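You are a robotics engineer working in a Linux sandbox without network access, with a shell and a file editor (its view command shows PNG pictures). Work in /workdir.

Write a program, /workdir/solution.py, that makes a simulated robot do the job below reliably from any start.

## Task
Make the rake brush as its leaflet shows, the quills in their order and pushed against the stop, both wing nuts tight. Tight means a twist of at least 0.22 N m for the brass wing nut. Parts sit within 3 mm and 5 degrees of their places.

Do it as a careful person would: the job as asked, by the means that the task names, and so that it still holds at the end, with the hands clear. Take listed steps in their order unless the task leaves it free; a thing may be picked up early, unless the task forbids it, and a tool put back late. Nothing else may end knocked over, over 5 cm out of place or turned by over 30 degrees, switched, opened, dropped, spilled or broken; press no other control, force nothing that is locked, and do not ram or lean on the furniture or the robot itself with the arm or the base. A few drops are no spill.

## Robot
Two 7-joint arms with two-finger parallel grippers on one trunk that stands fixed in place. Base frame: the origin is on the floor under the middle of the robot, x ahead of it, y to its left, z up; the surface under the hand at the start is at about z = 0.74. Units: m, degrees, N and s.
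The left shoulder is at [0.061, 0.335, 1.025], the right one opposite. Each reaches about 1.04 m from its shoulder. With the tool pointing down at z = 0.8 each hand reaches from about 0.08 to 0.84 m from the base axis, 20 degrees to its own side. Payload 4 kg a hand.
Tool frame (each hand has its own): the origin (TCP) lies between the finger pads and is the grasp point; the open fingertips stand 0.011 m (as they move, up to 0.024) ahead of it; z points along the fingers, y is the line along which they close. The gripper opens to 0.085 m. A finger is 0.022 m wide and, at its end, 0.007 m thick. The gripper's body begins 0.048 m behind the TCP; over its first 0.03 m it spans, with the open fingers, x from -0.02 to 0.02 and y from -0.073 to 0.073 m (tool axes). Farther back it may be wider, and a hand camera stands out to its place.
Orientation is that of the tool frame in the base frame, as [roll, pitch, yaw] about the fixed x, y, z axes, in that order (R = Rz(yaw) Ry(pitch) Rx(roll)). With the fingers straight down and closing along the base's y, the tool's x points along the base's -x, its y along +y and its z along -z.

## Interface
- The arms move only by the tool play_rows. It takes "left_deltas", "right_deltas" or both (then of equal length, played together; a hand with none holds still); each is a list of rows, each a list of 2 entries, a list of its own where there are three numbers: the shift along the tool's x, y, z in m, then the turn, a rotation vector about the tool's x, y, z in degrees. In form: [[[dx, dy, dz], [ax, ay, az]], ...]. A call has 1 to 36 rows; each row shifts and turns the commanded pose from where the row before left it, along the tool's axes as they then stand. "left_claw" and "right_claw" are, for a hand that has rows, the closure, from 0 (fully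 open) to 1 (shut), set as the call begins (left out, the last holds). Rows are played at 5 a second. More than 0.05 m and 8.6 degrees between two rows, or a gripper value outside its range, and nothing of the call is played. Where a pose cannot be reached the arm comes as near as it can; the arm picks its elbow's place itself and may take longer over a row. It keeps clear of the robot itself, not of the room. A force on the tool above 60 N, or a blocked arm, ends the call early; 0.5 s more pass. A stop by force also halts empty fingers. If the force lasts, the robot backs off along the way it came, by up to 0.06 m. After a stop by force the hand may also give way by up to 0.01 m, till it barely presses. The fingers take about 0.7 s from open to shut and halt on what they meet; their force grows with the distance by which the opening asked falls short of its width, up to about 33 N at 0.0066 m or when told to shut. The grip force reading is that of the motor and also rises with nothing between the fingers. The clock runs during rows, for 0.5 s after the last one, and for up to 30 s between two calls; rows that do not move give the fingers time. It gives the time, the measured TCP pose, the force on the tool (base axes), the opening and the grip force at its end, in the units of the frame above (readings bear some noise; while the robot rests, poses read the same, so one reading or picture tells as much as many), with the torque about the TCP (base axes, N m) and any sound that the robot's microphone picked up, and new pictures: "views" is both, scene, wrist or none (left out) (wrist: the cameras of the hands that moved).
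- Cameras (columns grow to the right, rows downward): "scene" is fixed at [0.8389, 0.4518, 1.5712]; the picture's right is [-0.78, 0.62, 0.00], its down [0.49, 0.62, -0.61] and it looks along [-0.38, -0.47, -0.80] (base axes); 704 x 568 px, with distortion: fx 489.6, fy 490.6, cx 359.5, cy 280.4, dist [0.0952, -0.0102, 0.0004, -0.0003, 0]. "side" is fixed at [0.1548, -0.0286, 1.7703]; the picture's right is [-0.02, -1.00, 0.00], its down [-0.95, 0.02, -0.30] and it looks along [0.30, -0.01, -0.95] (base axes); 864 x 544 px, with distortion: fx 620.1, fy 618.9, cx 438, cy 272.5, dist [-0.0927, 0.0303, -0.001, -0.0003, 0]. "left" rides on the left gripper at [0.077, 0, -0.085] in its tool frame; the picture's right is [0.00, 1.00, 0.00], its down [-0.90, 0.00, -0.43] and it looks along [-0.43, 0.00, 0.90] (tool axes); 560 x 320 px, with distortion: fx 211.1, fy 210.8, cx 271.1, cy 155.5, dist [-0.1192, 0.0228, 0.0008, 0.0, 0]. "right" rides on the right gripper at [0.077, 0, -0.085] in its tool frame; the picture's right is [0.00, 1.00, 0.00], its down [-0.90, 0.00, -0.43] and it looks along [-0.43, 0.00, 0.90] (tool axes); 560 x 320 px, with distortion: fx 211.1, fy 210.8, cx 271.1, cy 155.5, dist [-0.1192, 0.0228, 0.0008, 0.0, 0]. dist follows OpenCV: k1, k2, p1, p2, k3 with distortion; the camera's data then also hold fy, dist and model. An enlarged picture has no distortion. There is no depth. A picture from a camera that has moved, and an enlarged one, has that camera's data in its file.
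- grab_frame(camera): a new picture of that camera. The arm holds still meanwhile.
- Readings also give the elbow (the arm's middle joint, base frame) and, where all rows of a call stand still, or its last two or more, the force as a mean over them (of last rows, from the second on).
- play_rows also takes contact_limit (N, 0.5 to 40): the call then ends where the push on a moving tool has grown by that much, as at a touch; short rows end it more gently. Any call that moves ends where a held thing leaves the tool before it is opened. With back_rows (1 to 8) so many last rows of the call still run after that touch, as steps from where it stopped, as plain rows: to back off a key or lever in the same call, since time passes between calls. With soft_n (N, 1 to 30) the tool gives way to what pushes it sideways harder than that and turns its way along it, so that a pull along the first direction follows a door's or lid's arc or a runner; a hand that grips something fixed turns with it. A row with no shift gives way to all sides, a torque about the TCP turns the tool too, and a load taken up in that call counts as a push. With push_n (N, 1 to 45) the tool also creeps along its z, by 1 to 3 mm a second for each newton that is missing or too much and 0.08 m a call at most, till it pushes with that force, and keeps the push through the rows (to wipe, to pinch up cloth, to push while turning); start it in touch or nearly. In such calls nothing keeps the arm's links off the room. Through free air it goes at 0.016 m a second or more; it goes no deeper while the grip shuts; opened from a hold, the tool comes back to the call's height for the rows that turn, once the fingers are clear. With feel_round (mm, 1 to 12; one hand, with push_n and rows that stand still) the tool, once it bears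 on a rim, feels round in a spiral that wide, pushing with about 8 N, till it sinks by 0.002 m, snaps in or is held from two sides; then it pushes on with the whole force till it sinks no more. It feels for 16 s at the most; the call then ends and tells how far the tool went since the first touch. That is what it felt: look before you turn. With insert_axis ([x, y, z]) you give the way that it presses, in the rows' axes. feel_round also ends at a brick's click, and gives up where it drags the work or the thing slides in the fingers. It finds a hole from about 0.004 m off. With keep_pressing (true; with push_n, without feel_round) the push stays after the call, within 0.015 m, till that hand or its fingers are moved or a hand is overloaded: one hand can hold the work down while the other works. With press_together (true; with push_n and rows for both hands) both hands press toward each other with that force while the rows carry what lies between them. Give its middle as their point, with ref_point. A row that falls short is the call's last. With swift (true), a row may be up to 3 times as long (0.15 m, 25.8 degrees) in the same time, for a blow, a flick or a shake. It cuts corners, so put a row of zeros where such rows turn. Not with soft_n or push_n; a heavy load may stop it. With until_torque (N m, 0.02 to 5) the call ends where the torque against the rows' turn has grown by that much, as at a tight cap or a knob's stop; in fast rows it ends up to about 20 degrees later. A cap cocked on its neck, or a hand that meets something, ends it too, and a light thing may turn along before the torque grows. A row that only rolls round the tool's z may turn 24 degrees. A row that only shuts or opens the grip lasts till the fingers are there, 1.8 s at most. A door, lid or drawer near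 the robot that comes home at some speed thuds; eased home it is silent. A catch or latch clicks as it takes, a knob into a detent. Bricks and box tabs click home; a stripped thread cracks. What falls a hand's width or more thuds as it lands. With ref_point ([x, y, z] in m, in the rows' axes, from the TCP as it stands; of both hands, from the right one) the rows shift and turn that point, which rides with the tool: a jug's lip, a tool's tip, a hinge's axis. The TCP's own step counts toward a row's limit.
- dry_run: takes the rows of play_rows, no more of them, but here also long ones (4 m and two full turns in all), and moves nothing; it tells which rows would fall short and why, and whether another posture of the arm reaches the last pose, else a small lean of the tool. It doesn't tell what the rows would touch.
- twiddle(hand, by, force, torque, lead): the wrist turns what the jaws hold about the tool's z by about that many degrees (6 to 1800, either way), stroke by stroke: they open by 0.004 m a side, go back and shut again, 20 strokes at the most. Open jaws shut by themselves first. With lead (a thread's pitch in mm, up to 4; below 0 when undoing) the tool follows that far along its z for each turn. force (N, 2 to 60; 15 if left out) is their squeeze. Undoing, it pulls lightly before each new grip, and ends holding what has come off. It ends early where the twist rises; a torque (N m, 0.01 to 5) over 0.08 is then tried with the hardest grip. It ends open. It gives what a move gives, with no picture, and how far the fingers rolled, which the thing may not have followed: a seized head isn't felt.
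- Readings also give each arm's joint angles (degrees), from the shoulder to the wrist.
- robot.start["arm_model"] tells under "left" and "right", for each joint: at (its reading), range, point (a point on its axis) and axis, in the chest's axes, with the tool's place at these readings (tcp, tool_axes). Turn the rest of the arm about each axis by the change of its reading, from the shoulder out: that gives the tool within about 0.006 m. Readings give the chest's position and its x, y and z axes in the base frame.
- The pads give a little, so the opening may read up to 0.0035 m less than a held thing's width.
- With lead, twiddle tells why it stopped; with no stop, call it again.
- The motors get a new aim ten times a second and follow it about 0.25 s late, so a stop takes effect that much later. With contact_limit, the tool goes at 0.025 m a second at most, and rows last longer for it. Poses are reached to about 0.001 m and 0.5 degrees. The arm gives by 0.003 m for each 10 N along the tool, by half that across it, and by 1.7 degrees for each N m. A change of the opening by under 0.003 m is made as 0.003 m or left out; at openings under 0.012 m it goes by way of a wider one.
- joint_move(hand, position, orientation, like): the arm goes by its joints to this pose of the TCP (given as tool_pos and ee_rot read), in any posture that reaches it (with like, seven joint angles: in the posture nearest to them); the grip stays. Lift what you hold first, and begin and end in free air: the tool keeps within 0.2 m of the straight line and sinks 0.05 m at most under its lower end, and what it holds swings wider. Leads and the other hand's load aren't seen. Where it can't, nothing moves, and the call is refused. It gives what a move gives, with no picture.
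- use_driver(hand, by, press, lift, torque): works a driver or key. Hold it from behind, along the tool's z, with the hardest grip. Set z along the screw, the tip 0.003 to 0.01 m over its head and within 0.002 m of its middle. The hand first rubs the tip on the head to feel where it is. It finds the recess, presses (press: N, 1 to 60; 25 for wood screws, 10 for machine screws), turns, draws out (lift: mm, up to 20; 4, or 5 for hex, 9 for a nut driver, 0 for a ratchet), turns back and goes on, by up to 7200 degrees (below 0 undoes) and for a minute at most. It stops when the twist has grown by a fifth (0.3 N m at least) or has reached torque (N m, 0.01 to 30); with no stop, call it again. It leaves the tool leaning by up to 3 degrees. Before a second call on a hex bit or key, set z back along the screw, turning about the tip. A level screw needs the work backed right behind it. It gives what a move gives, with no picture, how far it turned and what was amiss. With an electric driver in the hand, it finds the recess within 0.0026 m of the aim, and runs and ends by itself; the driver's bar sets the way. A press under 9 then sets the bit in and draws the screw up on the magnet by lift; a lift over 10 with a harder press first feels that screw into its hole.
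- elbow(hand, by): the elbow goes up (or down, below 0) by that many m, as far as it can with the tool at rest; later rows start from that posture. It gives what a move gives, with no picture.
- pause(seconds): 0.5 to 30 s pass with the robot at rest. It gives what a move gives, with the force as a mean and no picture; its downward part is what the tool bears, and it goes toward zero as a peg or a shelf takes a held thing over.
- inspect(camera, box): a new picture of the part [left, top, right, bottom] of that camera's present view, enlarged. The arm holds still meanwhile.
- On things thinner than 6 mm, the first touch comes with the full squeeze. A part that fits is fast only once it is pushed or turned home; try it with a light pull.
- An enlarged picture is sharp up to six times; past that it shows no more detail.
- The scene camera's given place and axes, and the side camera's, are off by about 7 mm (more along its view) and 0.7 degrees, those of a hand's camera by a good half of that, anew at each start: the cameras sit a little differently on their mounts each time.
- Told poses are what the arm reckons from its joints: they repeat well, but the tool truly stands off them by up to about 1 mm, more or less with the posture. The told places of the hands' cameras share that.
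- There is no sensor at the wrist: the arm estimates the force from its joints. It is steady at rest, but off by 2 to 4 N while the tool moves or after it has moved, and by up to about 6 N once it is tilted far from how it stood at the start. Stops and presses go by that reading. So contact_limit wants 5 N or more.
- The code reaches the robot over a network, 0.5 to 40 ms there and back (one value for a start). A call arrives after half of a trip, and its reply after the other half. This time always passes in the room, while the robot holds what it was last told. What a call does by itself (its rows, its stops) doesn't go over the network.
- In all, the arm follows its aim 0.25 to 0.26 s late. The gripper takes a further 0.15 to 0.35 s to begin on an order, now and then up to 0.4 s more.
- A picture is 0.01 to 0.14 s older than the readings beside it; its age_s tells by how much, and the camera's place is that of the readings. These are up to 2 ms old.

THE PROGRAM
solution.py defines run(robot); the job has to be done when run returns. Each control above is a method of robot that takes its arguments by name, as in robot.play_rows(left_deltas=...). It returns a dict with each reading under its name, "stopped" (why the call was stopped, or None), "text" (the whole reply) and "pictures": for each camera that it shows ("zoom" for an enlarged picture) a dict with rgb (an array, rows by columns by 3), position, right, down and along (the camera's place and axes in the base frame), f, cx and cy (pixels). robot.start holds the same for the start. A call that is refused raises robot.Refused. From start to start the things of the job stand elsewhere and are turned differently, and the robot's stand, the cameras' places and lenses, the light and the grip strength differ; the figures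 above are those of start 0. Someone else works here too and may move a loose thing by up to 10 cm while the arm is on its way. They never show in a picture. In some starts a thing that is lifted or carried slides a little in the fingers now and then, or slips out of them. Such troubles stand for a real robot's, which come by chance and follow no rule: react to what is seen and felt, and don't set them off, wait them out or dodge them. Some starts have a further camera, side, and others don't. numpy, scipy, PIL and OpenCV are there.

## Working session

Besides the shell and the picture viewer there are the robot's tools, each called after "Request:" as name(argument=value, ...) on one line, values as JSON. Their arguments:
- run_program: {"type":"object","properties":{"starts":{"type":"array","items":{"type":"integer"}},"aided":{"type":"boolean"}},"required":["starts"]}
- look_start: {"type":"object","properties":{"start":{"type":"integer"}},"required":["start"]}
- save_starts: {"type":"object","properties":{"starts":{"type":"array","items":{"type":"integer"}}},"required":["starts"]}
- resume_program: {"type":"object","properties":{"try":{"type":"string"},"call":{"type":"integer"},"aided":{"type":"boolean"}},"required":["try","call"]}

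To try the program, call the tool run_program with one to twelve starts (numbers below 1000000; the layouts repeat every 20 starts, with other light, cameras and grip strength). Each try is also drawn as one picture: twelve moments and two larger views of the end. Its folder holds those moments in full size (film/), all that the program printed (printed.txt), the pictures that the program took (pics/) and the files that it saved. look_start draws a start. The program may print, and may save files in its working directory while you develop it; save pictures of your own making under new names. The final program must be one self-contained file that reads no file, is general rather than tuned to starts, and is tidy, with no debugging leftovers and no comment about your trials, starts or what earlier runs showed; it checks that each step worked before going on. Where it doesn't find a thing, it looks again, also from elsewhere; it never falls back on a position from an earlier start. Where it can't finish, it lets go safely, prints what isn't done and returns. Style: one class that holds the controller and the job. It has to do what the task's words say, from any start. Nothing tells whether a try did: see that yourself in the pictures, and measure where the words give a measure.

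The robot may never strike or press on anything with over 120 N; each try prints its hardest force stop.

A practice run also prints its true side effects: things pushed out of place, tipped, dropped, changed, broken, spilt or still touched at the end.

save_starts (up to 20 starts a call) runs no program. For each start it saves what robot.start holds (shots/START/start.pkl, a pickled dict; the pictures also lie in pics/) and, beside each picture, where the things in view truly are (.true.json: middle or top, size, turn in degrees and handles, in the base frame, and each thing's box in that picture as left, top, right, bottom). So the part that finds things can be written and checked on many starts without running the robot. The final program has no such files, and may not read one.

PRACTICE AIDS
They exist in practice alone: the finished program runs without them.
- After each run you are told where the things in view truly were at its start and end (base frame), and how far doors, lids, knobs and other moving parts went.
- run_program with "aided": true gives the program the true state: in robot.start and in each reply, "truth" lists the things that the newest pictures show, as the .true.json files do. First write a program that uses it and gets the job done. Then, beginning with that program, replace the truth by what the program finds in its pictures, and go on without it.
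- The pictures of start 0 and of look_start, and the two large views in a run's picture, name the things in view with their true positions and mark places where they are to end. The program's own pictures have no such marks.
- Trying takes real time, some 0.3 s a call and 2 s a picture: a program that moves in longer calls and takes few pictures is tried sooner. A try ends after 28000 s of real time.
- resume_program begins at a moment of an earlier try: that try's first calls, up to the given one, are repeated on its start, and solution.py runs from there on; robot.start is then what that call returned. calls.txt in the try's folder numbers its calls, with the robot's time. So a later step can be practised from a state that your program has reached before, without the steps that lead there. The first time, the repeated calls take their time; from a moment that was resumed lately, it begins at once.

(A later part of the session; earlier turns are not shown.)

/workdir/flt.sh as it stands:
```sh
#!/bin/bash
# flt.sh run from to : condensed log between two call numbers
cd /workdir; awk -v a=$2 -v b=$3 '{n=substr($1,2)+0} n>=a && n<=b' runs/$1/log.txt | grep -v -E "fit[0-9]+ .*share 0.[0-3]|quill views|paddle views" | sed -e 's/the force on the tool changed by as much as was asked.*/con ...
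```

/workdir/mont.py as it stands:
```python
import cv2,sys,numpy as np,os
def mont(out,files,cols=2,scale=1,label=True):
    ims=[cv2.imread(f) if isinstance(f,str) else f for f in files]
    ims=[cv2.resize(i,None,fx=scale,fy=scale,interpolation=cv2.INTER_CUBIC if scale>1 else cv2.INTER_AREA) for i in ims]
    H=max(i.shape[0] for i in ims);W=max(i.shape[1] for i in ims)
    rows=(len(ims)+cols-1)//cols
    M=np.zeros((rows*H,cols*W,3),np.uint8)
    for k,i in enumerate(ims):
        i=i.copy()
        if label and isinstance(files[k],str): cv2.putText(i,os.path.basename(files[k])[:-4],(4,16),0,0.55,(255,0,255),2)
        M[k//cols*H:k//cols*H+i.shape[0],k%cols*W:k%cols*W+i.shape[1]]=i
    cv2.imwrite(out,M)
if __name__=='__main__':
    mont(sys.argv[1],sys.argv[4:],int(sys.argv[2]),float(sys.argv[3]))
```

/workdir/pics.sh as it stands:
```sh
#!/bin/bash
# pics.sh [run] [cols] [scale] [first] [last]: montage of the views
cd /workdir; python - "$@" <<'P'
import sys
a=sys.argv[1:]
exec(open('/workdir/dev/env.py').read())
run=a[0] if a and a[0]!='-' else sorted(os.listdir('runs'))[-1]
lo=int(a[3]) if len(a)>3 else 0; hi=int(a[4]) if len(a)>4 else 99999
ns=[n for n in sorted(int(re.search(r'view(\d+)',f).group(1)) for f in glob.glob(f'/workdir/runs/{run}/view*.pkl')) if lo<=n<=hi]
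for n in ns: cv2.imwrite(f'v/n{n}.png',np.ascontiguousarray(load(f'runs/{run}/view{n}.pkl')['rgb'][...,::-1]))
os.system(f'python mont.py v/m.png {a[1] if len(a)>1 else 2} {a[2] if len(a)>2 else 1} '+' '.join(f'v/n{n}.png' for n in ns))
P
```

Request:
run_program(starts=[24,28,14,13,1,4,8,5,7,12,16,2], aided=true)

```text
start 24: the program ran to its end; ended at 742 s after 379 calls; force stops 0; side effects: none; picture: runs/028_start24/film.png
truly, at the start (base frame, m): rake brush paddle middle [0.483, -0.037, 0.764], turned -101.0 degrees; pine needle quill middle [0.427, -0.256, 0.752], turned -4.0 degrees; flax quill middle [0.579, -0.266, 0.752], turned -4.0 degrees; iris leaf quill middle [0.351, -0.251, 0.752], turned -4.0 degrees; coconut fibre quill middle [0.541, -0.263, 0.752], turned -4.0 degrees; iris leaf quill middle [0.465, -0.259, 0.752], turned -4.0 degrees; flax quill middle [0.391, -0.254, 0.752], turned 176.0 degrees; pine needle quill middle [0.504, -0.261, 0.752], turned 176.0 degrees; cork strip middle [0.529, 0.167, 0.755], turned 0.0 degrees; red clamp bar middle [0.496, 0.296, 0.746], turned -42.0 degrees; brass wing nut middle [0.352, 0.13, 0.747], turned 39.0 degrees; brass wing nut middle [0.426, -0.144, 0.749], turned -36.0 degrees; quill rest middle [0.467, -0.232, 0.745], turned -94.0 degrees; bar rest middle [0.529, 0.195, 0.746], turned -90.0 degrees; rake brush leaflet middle [0.781, 0.047, 0.873], turned -96.0 degrees; purple paint pan middle [0.557, -0.498, 0.748], turned -90.0 degrees
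truly, at the end (base frame, m): rake brush paddle middle [0.475, -0.032, 0.764], turned -105.0 degrees; pine needle quill middle [0.548, -0.133, 0.756], turned 75.0 degrees; flax quill middle [0.582, -0.008, 0.756], turned 75.0 degrees; iris leaf quill middle [0.561, -0.083, 0.756], turned 75.0 degrees; coconut fibre quill middle [0.568, -0.058, 0.756], turned 75.0 degrees; iris leaf quill middle [0.574, -0.033, 0.756], turned 75.0 degrees; flax quill middle [0.554, -0.108, 0.756], turned 75.0 degrees; pine needle quill middle [0.588, 0.017, 0.756], turned -105.0 degrees; cork strip middle [0.536, -0.049, 0.765], turned -105.0 degrees; red clamp bar middle [0.536, -0.049, 0.774], turned -106.0 degrees; brass wing nut middle [0.563, 0.047, 0.788], turned 118.0 degrees; brass wing nut middle [0.51, -0.145, 0.789], turned -107.0 degrees; purple paint pan middle [0.557, -0.498, 0.748], turned -90.0 degrees; brown paint pan middle [0.557, -0.558, 0.748], turned -90.0 degrees; black paint pan middle [0.619, -0.498, 0.748], turned -90.0 degrees; red paint pan middle [0.557, -0.618, 0.748], turned -90.0 degrees
The rake brush is made.

start 28: the program ran to its end; ended at 842 s after 428 calls; force stops 0; side effects: none; picture: runs/028_start28/film.png
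truly, at the start (base frame, m): rake brush paddle middle [0.518, 0.03, 0.764], turned -94.0 degrees; pine needle quill middle [0.382, -0.25, 0.752], turned 0.0 degrees; flax quill middle [0.534, -0.249, 0.752], turned 0.0 degrees; iris leaf quill middle [0.306, -0.25, 0.752], turned 0.0 degrees; coconut fibre quill middle [0.496, -0.249, 0.752], turned 0.0 degrees; iris leaf quill middle [0.42, -0.25, 0.752], turned 0.0 degrees; flax quill middle [0.345, -0.25, 0.752], turned -180.0 degrees; pine needle quill middle [0.459, -0.249, 0.752], turned -180.0 degrees; cork strip middle [0.423, 0.215, 0.755], turned -5.0 degrees; red clamp bar middle [0.573, 0.354, 0.746], turned -5.0 degrees; brass wing nut middle [0.358, 0.051, 0.749], turned -94.0 degrees; brass wing nut middle [0.304, 0.026, 0.749], turned -71.0 degrees; quill rest middle [0.421, -0.223, 0.745], turned -90.0 degrees; bar rest middle [0.425, 0.242, 0.746], turned -95.0 degrees; purple paint pan middle [0.507, -0.448, 0.748], turned -90.0 degrees; black paint pan middle [0.569, -0.448, 0.748], turned -90.0 degrees
truly, at the end (base frame, m): rake brush paddle middle [0.481, 0.021, 0.764], turned -85.0 degrees; pine needle quill middle [0.584, -0.049, 0.756], turned 95.0 degrees; flax quill middle [0.573, 0.08, 0.756], turned 94.0 degrees; iris leaf quill middle [0.58, 0.002, 0.756], turned 95.0 degrees; coconut fibre quill middle [0.577, 0.028, 0.756], turned 95.0 degrees; iris leaf quill middle [0.575, 0.054, 0.756], turned -86.0 degrees; flax quill middle [0.582, -0.023, 0.756], turned -85.0 degrees; pine needle quill middle [0.571, 0.105, 0.756], turned -85.0 degrees; cork strip middle [0.545, 0.026, 0.764], turned -86.0 degrees; red clamp bar middle [0.545, 0.025, 0.773], turned -86.0 degrees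; brass wing nut middle [0.538, 0.125, 0.788], turned 125.0 degrees; brass wing nut middle [0.553, -0.074, 0.789], turned -158.0 degrees; brown paint pan middle [0.507, -0.508, 0.748], turned -90.0 degrees; purple paint pan middle [0.507, -0.448, 0.748], turned -90.0 degrees; red paint pan middle [0.507, -0.568, 0.748], turned -90.0 degrees; yellow paint pan middle [0.569, -0.508, 0.748], turned -90.0 degrees
Setback: stopped in row 8 (left hand): the held thing left the tool; the commanded pose is now the measured one
Setback: the wing nut is not where it was
The rake brush is made.

start 14: the program ran to its end; ended at 745 s after 381 calls; force stops 0; side effects: none; picture: runs/028_start14/film.png
truly, at the start (base frame, m): rake brush paddle middle [0.52, 0.02, 0.764], turned -90.0 degrees; pine needle quill middle [0.493, -0.231, 0.752], turned 6.0 degrees; flax quill middle [0.644, -0.216, 0.752], turned 6.0 degrees; iris leaf quill middle [0.418, -0.239, 0.752], turned 6.0 degrees; coconut fibre quill middle [0.607, -0.22, 0.752], turned 6.0 degrees; iris leaf quill middle [0.531, -0.228, 0.752], turned 6.0 degrees; flax quill middle [0.457, -0.235, 0.752], turned -174.0 degrees; pine needle quill middle [0.57, -0.224, 0.752], turned -174.0 degrees; cork strip middle [0.506, 0.186, 0.755], turned 0.0 degrees; red clamp bar middle [0.556, 0.388, 0.746], turned -19.0 degrees; brass wing nut middle [0.513, 0.114, 0.749], turned -73.0 degrees; brass wing nut middle [0.498, -0.122, 0.747], turned -173.0 degrees; quill rest middle [0.529, -0.201, 0.745], turned -84.0 degrees; bar rest middle [0.506, 0.214, 0.746], turned -90.0 degrees; purple paint pan middle [0.607, -0.448, 0.748], turned -90.0 degrees; black paint pan middle [0.669, -0.448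, 0.748], turned -90.0 degrees
truly, at the end (base frame, m): rake brush paddle middle [0.516, 0.026, 0.764], turned -94.0 degrees; pine needle quill middle [0.607, -0.058, 0.756], turned -94.0 degrees; flax quill middle [0.616, 0.072, 0.756], turned -94.0 degrees; iris leaf quill middle [0.611, -0.006, 0.756], turned -93.0 degrees; coconut fibre quill middle [0.612, 0.02, 0.756], turned -94.0 degrees; iris leaf quill middle [0.614, 0.045, 0.756], turned -94.0 degrees; flax quill middle [0.609, -0.032, 0.756], turned -94.0 degrees; pine needle quill middle [0.618, 0.097, 0.756], turned -94.0 degrees; cork strip middle [0.579, 0.022, 0.765], turned -94.0 degrees; red clamp bar middle [0.579, 0.021, 0.774], turned -94.0 degrees; brass wing nut middle [0.586, 0.122, 0.788], turned 123.0 degrees; brass wing nut middle [0.574, -0.078, 0.789], turned -91.0 degrees; brown paint pan middle [0.607, -0.508, 0.748], turned -90.0 degrees; purple paint pan middle [0.607, -0.448, 0.748], turned -90.0 degrees; red paint pan middle [0.607, -0.568, 0.748], turned -90.0 degrees; yellow paint pan middle [0.669, -0.508, 0.748], turned -90.0 degrees
The rake brush is made.

start 13: the program ran to its end; ended at 831 s after 415 calls; force stops 0; side effects: none; picture: runs/028_start13/film.png
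truly, at the start (base frame, m): rake brush paddle middle [0.456, -0.024, 0.764], turned -88.0 degrees; pine needle quill middle [0.378, -0.26, 0.752], turned -1.0 degrees; flax quill middle [0.529, -0.263, 0.752], turned -1.0 degrees; iris leaf quill middle [0.302, -0.258, 0.752], turned -1.0 degrees; coconut fibre quill middle [0.491, -0.262, 0.752], turned -1.0 degrees; iris leaf quill middle [0.415, -0.261, 0.752], turned -1.0 degrees; flax quill middle [0.341, -0.259, 0.752], turned 179.0 degrees; pine needle quill middle [0.455, -0.261, 0.752], turned 179.0 degrees; cork strip middle [0.427, 0.157, 0.755], turned 8.0 degrees; red clamp bar middle [0.436, 0.305, 0.746], turned 6.0 degrees; brass wing nut middle [0.315, 0.059, 0.747], turned 136.0 degrees; brass wing nut middle [0.289, -0.126, 0.747], turned 88.0 degrees; bar rest middle [0.423, 0.185, 0.746], turned -82.0 degrees; quill rest middle [0.417, -0.234, 0.745], turned -91.0 degrees; rake brush leaflet middle [0.748, -0.081, 0.873], turned -90.0 degrees; purple paint pan middle [0.507, -0.498, 0.748], turned -90.0 degrees
truly, at the end (base frame, m): rake brush paddle middle [0.446, -0.022, 0.764], turned -91.0 degrees; pine needle quill middle [0.541, -0.102, 0.756], turned 89.0 degrees; flax quill middle [0.544, 0.027, 0.756], turned -92.0 degrees; iris leaf quill middle [0.542, -0.051, 0.756], turned -91.0 degrees; coconut fibre quill middle [0.542, -0.025, 0.756], turned -92.0 degrees; iris leaf quill middle [0.543, 0.001, 0.756], turned -91.0 degrees; flax quill middle [0.541, -0.077, 0.756], turned 89.0 degrees; pine needle quill middle [0.544, 0.053, 0.756], turned -91.0 degrees; cork strip middle [0.51, -0.023, 0.765], turned -91.0 degrees; red clamp bar middle [0.51, -0.024, 0.774], turned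 -91.0 degrees; brass wing nut middle [0.513, 0.076, 0.788], turned 120.0 degrees; brass wing nut middle [0.508, -0.124, 0.789], turned -93.0 degrees; purple paint pan middle [0.507, -0.498, 0.748], turned -90.0 degrees; brown paint pan middle [0.507, -0.558, 0.748], turned -90.0 degrees; black paint pan middle [0.569, -0.498, 0.748], turned -90.0 degrees; yellow paint pan middle [0.569, -0.558, 0.748], turned -90.0 degrees
Setback: the flax quill is not well between the fingers
The rake brush is made.

start 1: the program ran to its end; ended at 463 s after 274 calls; force stops 0; side effects: none; picture: runs/028_start1/film.png
truly, at the start (base frame, m): rake brush paddle middle [0.417, -0.01, 0.764], turned -92.0 degrees; pine needle quill middle [0.417, -0.248, 0.752], turned 1.0 degrees; flax quill middle [0.569, -0.246, 0.752], turned 1.0 degrees; iris leaf quill middle [0.341, -0.249, 0.752], turned 1.0 degrees; coconut fibre quill middle [0.531, -0.247, 0.752], turned 1.0 degrees; iris leaf quill middle [0.455, -0.247, 0.752], turned 1.0 degrees; flax quill middle [0.381, -0.248, 0.752], turned -179.0 degrees; pine needle quill middle [0.495, -0.247, 0.752], turned -179.0 degrees; cork strip middle [0.474, 0.233, 0.755], turned 2.0 degrees; red clamp bar middle [0.565, 0.037, 0.746], turned -84.0 degrees; brass wing nut middle [0.389, 0.139, 0.747], turned -142.0 degrees; brass wing nut middle [0.276, -0.13, 0.747], turned 53.0 degrees; rake brush leaflet middle [0.771, 0.045, 0.873], turned -77.0 degrees; bar rest middle [0.473, 0.261, 0.746], turned -88.0 degrees; quill rest middle [0.455, -0.221, 0.745], turned -89.0 degrees; purple paint pan middle [0.507, -0.448, 0.748], turned -90.0 degrees
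truly, at the end (base frame, m): rake brush paddle middle [0.367, -0.059, 0.764], turned -86.0 degrees; pine needle quill middle [0.458, 0.025, 0.756], turned 93.0 degrees; flax quill middle [0.565, -0.246, 0.752], turned 1.0 degrees; iris leaf quill middle [0.337, -0.249, 0.752], turned 1.0 degrees; coconut fibre quill middle [0.527, -0.247, 0.752], turned 1.0 degrees; iris leaf quill middle [0.457, -0.028, 0.758], turned -88.0 degrees; flax quill middle [0.46, 0.0, 0.756], turned -85.0 degrees; pine needle quill middle [0.489, -0.247, 0.752], turned 1.0 degrees; cork strip middle [0.474, 0.233, 0.755], turned 2.0 degrees; red clamp bar middle [0.565, 0.037, 0.746], turned -84.0 degrees; brass wing nut middle [0.389, 0.139, 0.747], turned -142.0 degrees; brass wing nut middle [0.276, -0.13, 0.747], turned 53.0 degrees; brown paint pan middle [0.507, -0.508, 0.748], turned -90.0 degrees; purple paint pan middle [0.507, -0.448, 0.748], turned -90.0 degrees; red paint pan middle [0.507, -0.568, 0.748], turned -90.0 degrees; yellow paint pan middle [0.569, -0.508, 0.748], turned -90.0 degrees
Setback: stopped in row 14 (right hand): the held thing left the tool; the commanded pose is now the measured one
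Setback: not in place: iris quill
Setback: not in place: iris quill
Setback: not in place: iris quill
Setback: not in place: iris quill
Setback: not in place: iris quill
Setback: not in place: iris quill
Setback: not in place: iris quill
Not done: laying the iris quill; laying the coconut quill; laying the iris quill; laying the flax quill; laying the pine quill; laying the cork strip; laying the red clamp bar; tightening the left wing nut; tightening the right wing nut

start 4: the program ran to its end; ended at 412 s after 223 calls; force stops 0; side effects: quill on the floor; picture: runs/028_start4/film.png
truly, at the start (base frame, m): rake brush paddle middle [0.483, -0.037, 0.764], turned -101.0 degrees; pine needle quill middle [0.427, -0.256, 0.752], turned -4.0 degrees; flax quill middle [0.579, -0.266, 0.752], turned -4.0 degrees; iris leaf quill middle [0.351, -0.251, 0.752], turned -4.0 degrees; coconut fibre quill middle [0.541, -0.263, 0.752], turned -4.0 degrees; iris leaf quill middle [0.465, -0.259, 0.752], turned -4.0 degrees; flax quill middle [0.391, -0.254, 0.752], turned 176.0 degrees; pine needle quill middle [0.504, -0.261, 0.752], turned 176.0 degrees; cork strip middle [0.529, 0.167, 0.755], turned 0.0 degrees; red clamp bar middle [0.496, 0.296, 0.746], turned -42.0 degrees; brass wing nut middle [0.352, 0.13, 0.747], turned 39.0 degrees; brass wing nut middle [0.426, -0.144, 0.749], turned -36.0 degrees; bar rest middle [0.529, 0.195, 0.746], turned -90.0 degrees; quill rest middle [0.467, -0.232, 0.745], turned -94.0 degrees; rake brush leaflet middle [0.781, 0.047, 0.873], turned -96.0 degrees; purple paint pan middle [0.557, -0.498, 0.748], turned -90.0 degrees
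truly, at the end (base frame, m): rake brush paddle middle [0.483, -0.037, 0.764], turned -101.0 degrees; pine needle quill middle [0.398, -0.287, 0.752], turned 136.0 degrees; flax quill middle [-0.052, -1.025, 0.008], turned -49.0 degrees; iris leaf quill middle [0.351, -0.226, 0.753], turned -44.0 degrees; coconut fibre quill middle [0.449, -0.403, 0.745], turned -35.0 degrees; iris leaf quill middle [0.422, -0.316, 0.752], turned -34.0 degrees; flax quill middle [0.4, -0.34, 0.764], turned 137.0 degrees; pine needle quill middle [0.443, -0.354, 0.751], turned -28.0 degrees; cork strip middle [0.528, 0.169, 0.755], turned -2.0 degrees; red clamp bar middle [0.496, 0.296, 0.746], turned -42.0 degrees; brass wing nut middle [0.438, 0.137, 0.747], turned -38.0 degrees; brass wing nut middle [0.395, -0.146, 0.747], turned -21.0 degrees; purple paint pan middle [0.557, -0.498, 0.748], turned -90.0 degrees; brown paint pan middle [0.557, -0.558, 0.748], turned -90.0 degrees; black paint pan middle [0.619, -0.498, 0.748], turned -90.0 degrees; red paint pan middle [0.557, -0.618, 0.748], turned -90.0 degrees
Setback 5 stopped in row 6 (right hand): the force on the tool changed by as much as was asked; the commanded pose now lies on the row's line, as far along as the tool got
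Setback 5 stopped in row 5 (right hand): the force on the tool changed by as much as was asked; the commanded pose now lies on the row's line, as far along as the tool got
Setback 5 stopped in row 6 (left hand): the force on the tool changed by as much as was asked; the commanded pose now lies on the row's line, as far along as the tool got
Setback 5 stopped in row 3 (left hand): the held thing left the tool; the commanded pose is now the measured one
Not done: laying the pine quill; laying the flax quill; laying the iris quill; laying the coconut quill; laying the iris quill; laying the flax quill; laying the pine quill; laying the cork strip; laying the red clamp bar; tightening the left wing nut; tightening the right wing nut

start 8: the program ran to its end; ended at 438 s after 236 calls; force stops 0; side effects: none; picture: runs/028_start8/film.png
truly, at the start (base frame, m): rake brush paddle middle [0.518, 0.03, 0.764], turned -94.0 degrees; pine needle quill middle [0.382, -0.249, 0.752], turned 0.0 degrees; flax quill middle [0.534, -0.249, 0.752], turned 0.0 degrees; iris leaf quill middle [0.306, -0.25, 0.752], turned 0.0 degrees; coconut fibre quill middle [0.496, -0.249, 0.752], turned 0.0 degrees; iris leaf quill middle [0.42, -0.249, 0.752], turned 0.0 degrees; flax quill middle [0.346, -0.25, 0.752], turned -180.0 degrees; pine needle quill middle [0.46, -0.249, 0.752], turned -180.0 degrees; cork strip middle [0.423, 0.215, 0.755], turned -5.0 degrees; red clamp bar middle [0.573, 0.355, 0.746], turned -5.0 degrees; brass wing nut middle [0.358, 0.051, 0.749], turned -94.0 degrees; brass wing nut middle [0.304, 0.026, 0.749], turned -71.0 degrees; bar rest middle [0.425, 0.243, 0.746], turned -95.0 degrees; quill rest middle [0.421,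 -0.223, 0.745], turned -90.0 degrees; rake brush leaflet middle [0.77, 0.095, 0.873], turned -82.0 degrees; purple paint pan middle [0.507, -0.448, 0.748], turned -90.0 degrees
truly, at the end (base frame, m): rake brush paddle middle [0.49, 0.017, 0.764], turned -84.0 degrees; pine needle quill middle [0.382, -0.249, 0.752], turned 0.0 degrees; flax quill middle [0.534, -0.249, 0.752], turned 0.0 degrees; iris leaf quill middle [0.306, -0.25, 0.752], turned 0.0 degrees; coconut fibre quill middle [0.496, -0.249, 0.752], turned 0.0 degrees; iris leaf quill middle [0.42, -0.249, 0.752], turned 0.0 degrees; flax quill middle [0.346, -0.25, 0.752], turned -180.0 degrees; pine needle quill middle [0.46, -0.249, 0.752], turned -180.0 degrees; cork strip middle [0.423, 0.215, 0.755], turned -5.0 degrees; red clamp bar middle [0.573, 0.355, 0.746], turned -5.0 degrees; brass wing nut middle [0.488, -0.147, 0.747], turned -134.0 degrees; brass wing nut middle [0.427, 0.129, 0.747], turned -80.0 degrees; brown paint pan middle [0.507, -0.508, 0.748], turned -90.0 degrees; purple paint pan middle [0.507, -0.448, 0.748], turned -90.0 degrees; red paint pan middle [0.507, -0.568, 0.748], turned -90.0 degrees; yellow paint pan middle [0.569, -0.508, 0.748], turned -90.0 degrees
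Setback 5 stopped in row 8 (right hand): the held thing left the tool; the commanded pose is now the measured one
Setback 7 the wing nut is not where it was
Not done: laying the pine quill; laying the flax quill; laying the iris quill; laying the coconut quill; laying the iris quill; laying the flax quill; laying the pine quill; laying the cork strip; laying the red clamp bar; tightening the left wing nut; tightening the right wing nut

start 5: the program ran to its end; ended at 1241 s after 648 calls; force stops 0; side effects: none; picture: runs/028_start5/film.png
truly, at the start (base frame, m): rake brush paddle middle [0.516, -0.033, 0.764], turned 158.0 degrees; pine needle quill middle [0.477, -0.249, 0.752], turned 0.0 degrees; flax quill middle [0.629, -0.25, 0.752], turned 0.0 degrees; iris leaf quill middle [0.401, -0.249, 0.752], turned 0.0 degrees; coconut fibre quill middle [0.591, -0.25, 0.752], turned 0.0 degrees; iris leaf quill middle [0.515, -0.249, 0.752], turned 0.0 degrees; flax quill middle [0.44, -0.249, 0.752], turned 180.0 degrees; pine needle quill middle [0.554, -0.249, 0.752], turned 180.0 degrees; cork strip middle [0.444, 0.165, 0.755], turned 10.0 degrees; red clamp bar middle [0.453, 0.279, 0.754], turned -34.0 degrees; brass wing nut middle [0.343, 0.084, 0.747], turned 59.0 degrees; brass wing nut middle [0.325, -0.152, 0.747], turned 57.0 degrees; bar rest middle [0.439, 0.192, 0.746], turned -80.0 degrees; quill rest middle [0.515, -0.223, 0.745], turned -90.0 degrees; purple paint pan middle [0.557, -0.498, 0.748], turned -90.0 degrees; rake brush leaflet middle [0.843, -0.038, 0.873], turned -77.0 degrees
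truly, at the end (base frame, m): rake brush paddle middle [0.431, -0.03, 0.764], turned -108.0 degrees; pine needle quill middle [0.547, 0.014, 0.756], turned 72.0 degrees; flax quill middle [0.506, -0.11, 0.756], turned 72.0 degrees; iris leaf quill middle [0.514, -0.084, 0.756], turned -108.0 degrees; coconut fibre quill middle [0.522, -0.06, 0.756], turned -108.0 degrees; iris leaf quill middle [0.53, -0.036, 0.756], turned -109.0 degrees; flax quill middle [0.539, -0.011, 0.756], turned -109.0 degrees; pine needle quill middle [0.498, -0.134, 0.756], turned -108.0 degrees; cork strip middle [0.492, -0.051, 0.765], turned -108.0 degrees; red clamp bar middle [0.491, -0.05, 0.773], turned -108.0 degrees; brass wing nut middle [0.523, 0.045, 0.794], turned 110.0 degrees; brass wing nut middle [0.477, -0.104, 0.788], turned 72.0 degrees; purple paint pan middle [0.557, -0.498, 0.748], turned -90.0 degrees; brown paint pan middle [0.557, -0.558, 0.748], turned -90.0 degrees; black paint pan middle [0.619, -0.498, 0.748], turned -90.0 degrees; red paint pan middle [0.557, -0.618, 0.748], turned -90.0 degrees
Setback: dropped on purpose
Setback: dropped on purpose
Setback: dropped on purpose
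Setback: dropped on purpose
Setback: dropped on purpose
Setback: dropped on purpose
Setback: the wing nut is not to be seen
Setback: the wing nut is not to be seen
Setback: the wing nut is not to be seen
Setback: the wing nut is not to be seen
Setback: the left hand fell short of its aim
Setback: the wing nut is not to be seen
Setback: the wing nut is not to be seen
Not done: tightening the left wing nut; tightening the right wing nut

start 7: the program ran to its end; ended at 394 s after 232 calls; force stops 0; side effects: none; picture: runs/028_start7/film.png
truly, at the start (base frame, m): rake brush paddle middle [0.494, -0.066, 0.764], turned -5.0 degrees; pine needle quill middle [0.431, -0.339, 0.752], turned -7.0 degrees; flax quill middle [0.582, -0.356, 0.752], turned -7.0 degrees; iris leaf quill middle [0.356, -0.33, 0.752], turned -7.0 degrees; coconut fibre quill middle [0.544, -0.352, 0.752], turned -7.0 degrees; iris leaf quill middle [0.469, -0.343, 0.752], turned -7.0 degrees; flax quill middle [0.395, -0.335, 0.752], turned 173.0 degrees; pine needle quill middle [0.508, -0.348, 0.752], turned 173.0 degrees; cork strip middle [0.469, 0.118, 0.755], turned -1.0 degrees; red clamp bar middle [0.505, 0.265, 0.753], turned -59.0 degrees; brass wing nut middle [0.336, 0.042, 0.747], turned 132.0 degrees; brass wing nut middle [0.344, -0.056, 0.747], turned -82.0 degrees; quill rest middle [0.473, -0.317, 0.745], turned -97.0 degrees; bar rest middle [0.469, 0.146, 0.746], turned -91.0 degrees; purple paint pan middle [0.557, -0.548, 0.748], turned -90.0 degrees; black paint pan middle [0.619, -0.548, 0.748], turned -90.0 degrees
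truly, at the end (base frame, m): rake brush paddle middle [0.47, -0.064, 0.764], turned -71.0 degrees; pine needle quill middle [0.532, 0.041, 0.758], turned 84.0 degrees; flax quill middle [0.581, -0.356, 0.752], turned -7.0 degrees; iris leaf quill middle [0.354, -0.33, 0.752], turned -7.0 degrees; coconut fibre quill middle [0.543, -0.352, 0.752], turned -7.0 degrees; iris leaf quill middle [0.468, -0.343, 0.752], turned -7.0 degrees; flax quill middle [0.392, -0.334, 0.752], turned -6.0 degrees; pine needle quill middle [0.505, -0.347, 0.752], turned -6.0 degrees; cork strip middle [0.469, 0.118, 0.755], turned -1.0 degrees; red clamp bar middle [0.505, 0.265, 0.753], turned -59.0 degrees; brass wing nut middle [0.336, 0.042, 0.747], turned 132.0 degrees; brass wing nut middle [0.344, -0.056, 0.747], turned -82.0 degrees; purple paint pan middle [0.557, -0.548, 0.748], turned -90.0 degrees; red t-shirt middle [0.54, 0.621, 0.756], its own corners (two of the hem, then the upper outer ends) [[0.467, 0.572, 0.742], [0.643, 0.504, 0.752], [0.623, 0.608, 0.749], [0.561, 0.731, 0.741]], the middle of its top edge [0.625, 0.578, 0.746], 36% lying open; brown paint pan middle [0.557, -0.608, 0.748], turned -90.0 degrees; quill rest middle [0.472, -0.317, 0.745], turned -96.0 degrees
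Setback: dropped on purpose
Setback: not in place: pine quill
Setback: not in place: pine quill
Setback: not in place: pine quill
Setback: not in place: pine quill
Setback: not in place: pine quill
Setback: not in place: pine quill
Setback: not in place: pine quill
Not done: laying the pine quill; laying the flax quill; laying the iris quill; laying the coconut quill; laying the iris quill; laying the flax quill; laying the pine quill; laying the cork strip; laying the red clamp bar; tightening the left wing nut; tightening the right wing nut

start 12: the program ran to its end; ended at 673 s after 379 calls; force stops 0; side effects: none; picture: runs/028_start12/film.png
truly, at the start (base frame, m): rake brush paddle middle [0.494, -0.062, 0.764], turned -93.0 degrees; pine needle quill middle [0.426, -0.314, 0.752], turned -2.0 degrees; flax quill middle [0.578, -0.321, 0.752], turned -2.0 degrees; iris leaf quill middle [0.35, -0.311, 0.752], turned -2.0 degrees; coconut fibre quill middle [0.54, -0.319, 0.752], turned -2.0 degrees; iris leaf quill middle [0.464, -0.316, 0.752], turned -2.0 degrees; flax quill middle [0.389, -0.313, 0.752], turned 178.0 degrees; pine needle quill middle [0.503, -0.318, 0.752], turned 178.0 degrees; cork strip middle [0.522, 0.097, 0.755], turned 0.0 degrees; red clamp bar middle [0.666, 0.215, 0.746], turned 172.0 degrees; brass wing nut middle [0.349, -0.057, 0.747], turned -26.0 degrees; brass wing nut middle [0.402, -0.218, 0.747], turned -158.0 degrees; bar rest middle [0.522, 0.125, 0.746], turned -90.0 degrees; purple paint pan middle [0.557, -0.548, 0.748], turned -90.0 degrees; black paint pan middle [0.619, -0.548, 0.748], turned -90.0 degrees; quill rest middle [0.466, -0.289, 0.745], turned -92.0 degrees
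truly, at the end (base frame, m): rake brush paddle middle [0.483, -0.063, 0.764], turned -93.0 degrees; pine needle quill middle [0.575, -0.146, 0.756], turned 87.0 degrees; flax quill middle [0.582, -0.017, 0.756], turned 86.0 degrees; iris leaf quill middle [0.578, -0.094, 0.756], turned 88.0 degrees; coconut fibre quill middle [0.58, -0.069, 0.756], turned 88.0 degrees; iris leaf quill middle [0.581, -0.043, 0.756], turned 87.0 degrees; flax quill middle [0.577, -0.121, 0.756], turned -93.0 degrees; pine needle quill middle [0.584, 0.009, 0.756], turned 87.0 degrees; cork strip middle [0.519, 0.038, 0.768], turned -30.0 degrees; red clamp bar middle [0.666, 0.215, 0.746], turned 172.0 degrees; brass wing nut middle [0.349, -0.057, 0.747], turned -26.0 degrees; brass wing nut middle [0.402, -0.218, 0.747], turned -158.0 degrees; purple paint pan middle [0.557, -0.548, 0.748], turned -90.0 degrees; red t-shirt middle [0.539, 0.621, 0.756], its own corners (two of the hem, then the upper outer ends) [[0.467, 0.572, 0.742], [0.643, 0.505, 0.752], [0.623, 0.608, 0.749], [0.561, 0.731, 0.741]], the middle of its top edge [0.624, 0.579, 0.746], 36% lying open; brown paint pan middle [0.557, -0.608, 0.748], turned -90.0 degrees; black paint pan middle [0.619, -0.548, 0.748], turned -90.0 degrees
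Setback: dropped on purpose
Setback: not in place: flax quill
Setback: dropped on purpose
Setback: not in place: flax quill
Setback: dropped on purpose
Setback: the pine quill is not to be seen
Setback: the pine quill is not to be seen
Setback: stopped in row 3 (left hand): the force on the tool changed by as much as was asked; the commanded pose now lies on the row's line, as far along as the tool got
Setback: the pine quill is not to be seen
Setback: the pine quill is not to be seen
Setback: the pine quill is not to be seen
Setback: the pine quill is not to be seen
Not done: laying the pine quill; laying the cork strip; laying the red clamp bar; tightening the left wing nut; tightening the right wing nut

start 16: the program ran to its end; ended at 356 s after 173 calls; force stops 0; side effects: none; picture: runs/028_start16/film.png
truly, at the start (base frame, m): rake brush paddle middle [0.523, -0.051, 0.764], turned -82.0 degrees; pine needle quill middle [0.478, -0.271, 0.752], turned -7.0 degrees; flax quill middle [0.629, -0.29, 0.752], turned -7.0 degrees; iris leaf quill middle [0.403, -0.261, 0.752], turned -7.0 degrees; coconut fibre quill middle [0.591, -0.285, 0.752], turned -7.0 degrees; iris leaf quill middle [0.516, -0.275, 0.752], turned -7.0 degrees; flax quill middle [0.442, -0.266, 0.752], turned 173.0 degrees; pine needle quill middle [0.555, -0.28, 0.752], turned 173.0 degrees; cork strip middle [0.578, 0.144, 0.755], turned 1.0 degrees; red clamp bar middle [0.569, 0.299, 0.746], turned 169.0 degrees; brass wing nut middle [0.406, 0.12, 0.747], turned 85.0 degrees; brass wing nut middle [0.452, -0.118, 0.749], turned -44.0 degrees; quill rest middle [0.52, -0.249, 0.745], turned -97.0 degrees; bar rest middle [0.577, 0.172, 0.746],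 turned -89.0 degrees; purple paint pan middle [0.607, -0.498, 0.748], turned -90.0 degrees; black paint pan middle [0.669, -0.498, 0.748], turned -90.0 degrees
truly, at the end (base frame, m): rake brush paddle middle [0.533, -0.061, 0.764], turned -89.0 degrees; pine needle quill middle [0.619, 0.058, 0.756], turned -38.0 degrees; flax quill middle [0.629, -0.29, 0.752], turned -7.0 degrees; iris leaf quill middle [0.403, -0.261, 0.752], turned -7.0 degrees; coconut fibre quill middle [0.591, -0.285, 0.752], turned -7.0 degrees; iris leaf quill middle [0.516, -0.275, 0.752], turned -7.0 degrees; flax quill middle [0.442, -0.266, 0.752], turned 173.0 degrees; pine needle quill middle [0.555, -0.28, 0.752], turned 173.0 degrees; cork strip middle [0.578, 0.144, 0.755], turned 1.0 degrees; red clamp bar middle [0.569, 0.299, 0.746], turned 169.0 degrees; brass wing nut middle [0.406, 0.12, 0.747], turned 85.0 degrees; brass wing nut middle [0.452, -0.118, 0.749], turned -44.0 degrees; purple paint pan middle [0.607, -0.498, 0.748], turned -90.0 degrees; brown paint pan middle [0.607, -0.558, 0.748], turned -90.0 degrees; red paint pan middle [0.607, -0.618, 0.748], turned -90.0 degrees; black paint pan middle [0.669, -0.498, 0.748], turned -90.0 degrees
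Setback: dropped on purpose
Setback: the pine quill is not well between the fingers
Setback: the pine quill is not well between the fingers
Setback: stopped in row 6 (left hand): the force on the tool changed by as much as was asked; the commanded pose now lies on the row's line, as far along as the tool got
Setback: the pine quill is not well between the fingers
Setback: the pine quill is not well between the fingers
Setback: the pine quill is not well between the fingers
Setback: the pine quill is not well between the fingers
Not done: laying the pine quill; laying the flax quill; laying the iris quill; laying the coconut quill; laying the iris quill; laying the flax quill; laying the pine quill; laying the cork strip; laying the red clamp bar; tightening the left wing nut; tightening the right wing nut

start 2: the program ran to its end; ended at 390 s after 214 calls; force stops 0; side effects: none; picture: runs/028_start2/film.png
truly, at the start (base frame, m): rake brush paddle middle [0.496, 0.012, 0.764], turned -81.0 degrees; pine needle quill middle [0.456, -0.24, 0.752], turned -10.0 degrees; flax quill middle [0.606, -0.266, 0.752], turned -10.0 degrees; iris leaf quill middle [0.381, -0.227, 0.752], turned -10.0 degrees; coconut fibre quill middle [0.568, -0.26, 0.752], turned -10.0 degrees; iris leaf quill middle [0.493, -0.246, 0.752], turned -10.0 degrees; flax quill middle [0.42, -0.234, 0.752], turned 170.0 degrees; pine needle quill middle [0.532, -0.253, 0.752], turned 170.0 degrees; cork strip middle [0.449, 0.214, 0.755], turned 0.0 degrees; red clamp bar middle [0.455, 0.379, 0.746], turned 12.0 degrees; brass wing nut middle [0.345, 0.114, 0.747], turned -26.0 degrees; brass wing nut middle [0.546, -0.124, 0.749], turned -106.0 degrees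; bar rest middle [0.449, 0.242, 0.746], turned -90.0 degrees; rake brush leaflet middle [0.757, 0.057, 0.873], turned -92.0 degrees; quill rest middle [0.499, -0.22, 0.745], turned -100.0 degrees; purple paint pan middle [0.557, -0.448, 0.748], turned -90.0 degrees
truly, at the end (base frame, m): rake brush paddle middle [0.464, 0.021, 0.764], turned -89.0 degrees; pine needle quill middle [0.56, 0.102, 0.756], turned 92.0 degrees; flax quill middle [0.604, -0.266, 0.752], turned -10.0 degrees; iris leaf quill middle [0.379, -0.226, 0.752], turned -10.0 degrees; coconut fibre quill middle [0.567, -0.259, 0.752], turned -10.0 degrees; iris leaf quill middle [0.549, -0.072, 0.759], turned 68.0 degrees; flax quill middle [0.56, 0.075, 0.756], turned 90.0 degrees; pine needle quill middle [0.529, -0.253, 0.752], turned -10.0 degrees; cork strip middle [0.449, 0.214, 0.755], turned 0.0 degrees; red clamp bar middle [0.455, 0.379, 0.746], turned 12.0 degrees; brass wing nut middle [0.345, 0.114, 0.747], turned -26.0 degrees; brass wing nut middle [0.546, -0.124, 0.749], turned -106.0 degrees; brown paint pan middle [0.557, -0.508, 0.748], turned -90.0 degrees; purple paint pan middle [0.557, -0.448, 0.748], turned -90.0 degrees; red paint pan middle [0.557, -0.568, 0.748], turned -90.0 degrees; yellow paint pan middle [0.619, -0.508, 0.748], turned -90.0 degrees
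Setback: dropped on purpose
Setback: stopped in row 3 (right hand): the force on the tool changed by as much as was asked; the commanded pose now lies on the row's line, as far along as the tool got
Setback: stopped in row 3 (left hand): the force on the tool changed by as much as was asked; the commanded pose now lies on the row's line, as far along as the tool got
Setback: stopped in row 3 (left hand): the force on the tool changed by as much as was asked; the commanded pose now lies on the row's line, as far along as the tool got
Setback: stopped in row 2 (right hand): the force on the tool changed by as much as was asked; the commanded pose now lies on the row's line, as far along as the tool got
Setback: stopped in row 2 (right hand): the force on the tool changed by as much as was asked; the commanded pose now lies on the row's line, as far along as the tool got
Setback: stopped in row 3 (left hand): the force on the tool changed by as much as was asked; the commanded pose now lies on the row's line, as far along as the tool got
Setback: stopped in row 3 (left hand): the force on the tool changed by as much as was asked; the commanded pose now lies on the row's line, as far along as the tool got
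Not done: laying the iris quill; laying the coconut quill; laying the iris quill; laying the flax quill; laying the pine quill; laying the cork strip; laying the red clamp bar; tightening the left wing nut; tightening the right wing nut
```

```bash
cd /workdir && ./flt.sh 028_start1 60 135 170
```

```text
[63] move right miss -0.4 0.1 0.1 -0.2 0.2 -0.1 F -1.5 -0.2 0.2 j 26 33 11 128 -16 21 -91
[64] opening right 0.0 -> 11.9
[67] move right miss 0.6 -0.2 -1.0 -0.1 0.0 0.2 F -1.2 -0.1 -1.1 j 35 45 -9 94 9 43 -45
[68] STOP play_rows stopped in row 4 (right hand): contact
[68] touch right miss 0.4 -0.2 -1.0 -0.1 -0.1 0.2 F -1.2 1.3 2.3
[69] opening right 16.0 -> 15.5
[72] == lay_quill 2
[77] move right miss -0.5 -0.0 0.4 -0.3 0.3 0.1 F -1.2 0.6 1.6 j 24 38 13 114 -16 30 -89
[78] opening right 0.0 -> 11.6
[79] STOP play_rows stopped in row 14 (right hand): the held thing left the tool
[79] PRINT Setback: stopped in row 14 (right hand): the held thing left the tool
[79] == get_bearings
[80] opening right 16.0 -> 15.8
[84] move left miss -2.3 -1.0 -0.4 0.2 0.0 0.7 F 0.1 2.4 0.2 j 53 7 22 106 3 58 -32
[94] == lay_quill 2
[99] move right miss -0.3 -0.4 0.4 -0.0 -0.0 0.0 F -1.2 -0.3 -0.6 j 58 51 39 90 -37 53 -96
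[100] opening right 0.0 -> 11.9
[103] move right miss -0.5 -0.1 0.1 0.2 -0.0 -0.1 F -0.8 -1.0 0.4 j 48 43 15 99 -16 41 -20
[104] STOP play_rows stopped in row 3 (right hand): contact
[104] touch right miss 0.4 -0.0 -5.5 0.2 -0.0 -0.1 F -0.7 -1.4 0.8
[105] opening right 16.0 -> 15.5
[108] PRINT Setback: not in place: iris quill
[108] == get_bearings
[121] == lay_quill 2
[128] move left miss 0.2 0.1 -0.5 -0.0 0.1 0.0 F -0.5 0.4 0.5 j 41 46 -3 89 3 45 -49
[129] opening left 0.0 -> 11.6
[132] move left miss -0.1 0.0 -0.3 -0.1 0.0 -0.2 F 1.3 0.6 -0.1 j 42 46 -2 90 2 44 -50
[133] STOP play_rows stopped in row 3 (left hand): contact
[133] touch left miss 0.4 0.0 -5.8 -0.1 0.0 -0.3 F 1.2 0.9 0.5
[134] opening left 16.0 -> 15.5
```

```bash
cd /workdir && awk '{n=substr($1,2)+0} n>=79 && n<=140' runs/028_start1/log.txt | grep -E "quill|PRINT|touch" | cut -c1-170; ./pics.sh 028_start1 3 1 92 108
```

```text
[79] PRINT Setback: stopped in row 14 (right hand): the held thing left the tool; the commanded pose is now the measured one
[94] fit026 flax quill views [94] share 0.86 d 0.2 1.4 0.0 0.0 0.0 -0.5 at 395.3 -1.9 16.0 yaw 4.0 lean 0.0 roll 0.0
[94] fit027 pine quill views [94] share 0.94 d 0.2 0.7 0.0 0.0 0.0 -0.6 at 393.3 23.3 16.0 yaw 3.9 lean 0.0 roll 0.0
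[94] == lay_quill 2
[96] fit028 iris quill views [96] share 0.88 d -2.9 -2.7 8.3 -0.0 -1.0 0.1 at 485.4 27.0 20.3 yaw -91.9 lean 1.0 roll -0.0
[98] fit029 iris quill views [96, 98] share 0.90 d 2.2 -3.2 9.2 -0.0 7.5 2.7 at 482.2 25.1 29.6 yaw -89.2 lean -6.5 roll 0.1
[102] fit030 iris quill views [102] share 0.51 d 0.3 0.4 -0.0 -0.0 0.0 0.4 at 397.9 -28.6 38.1 yaw 4.6 lean -0.2 roll 0.1
[104] touch right miss 0.4 -0.0 -5.5 0.2 -0.0 -0.1 F -0.7 -1.4 0.8
[108] fit033 iris quill views [108] share 0.91 d -3.3 0.8 0.0 0.0 0.0 -1.1 at 393.8 -29.0 16.0 yaw 3.3 lean 0.0 roll 0.0
[108] fit034 flax quill views [108] share 0.92 d 0.1 0.1 0.0 0.0 0.0 0.7 at 395.3 -3.4 16.0 yaw 5.2 lean 0.0 roll 0.0
[108] fit035 pine quill views [108] share 0.96 d 0.5 0.7 0.0 0.0 0.0 -0.7 at 393.7 23.2 16.0 yaw 3.8 lean 0.0 roll 0.0
[108] PRINT Setback: not in place: iris quill
[121] fit041 flax quill views [121] share 0.92 d 0.2 0.1 0.0 0.0 0.0 0.7 at 395.2 -3.4 16.0 yaw 5.2 lean 0.0 roll 0.0
[121] fit042 pine quill views [121] share 0.93 d 0.5 0.5 0.0 0.0 0.0 -0.5 at 393.4 22.9 16.0 yaw 3.9 lean 0.0 roll 0.0
[121] == lay_quill 2
[125] fit043 iris quill views [125] share 0.94 d 2.8 -4.7 6.5 0.0 -0.8 1.2 at 392.8 -28.7 18.5 yaw 1.2 lean 0.8 roll -0.0
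[127] fit044 iris quill views [125, 127] share 0.90 d 2.4 -3.4 8.2 0.0 5.6 2.5 at 395.1 -32.1 26.7 yaw 3.7 lean -4.7 roll 0.1
[131] fit045 iris quill views [131] share 0.55 d 2.3 -1.4 0.0 0.0 -0.0 -0.0 at 399.8 -30.6 38.2 yaw 4.5 lean 0.0 roll -0.1
[133] touch left miss 0.4 0.0 -5.8 -0.1 0.0 -0.3 F 1.2 0.9 0.5
[137] fit048 iris quill views [137] share 0.87 d -3.9 1.4 0.0 0.0 0.0 -1.0 at 395.3 -31.4 16.0 yaw 3.2 lean 0.0 roll 0.0
[137] fit049 flax quill views [137] share 0.95 d 0.2 0.2 0.0 0.0 0.0 0.6 at 397.6 -6.4 16.0 yaw 4.8 lean 0.0 roll 0.0
[137] fit050 pine quill views [137] share 0.91 d 0.3 0.7 0.0 0.0 0.0 -0.4 at 395.7 20.1 16.0 yaw 3.8 lean 0.0 roll 0.0
[137] PRINT Setback: not in place: iris quill
```

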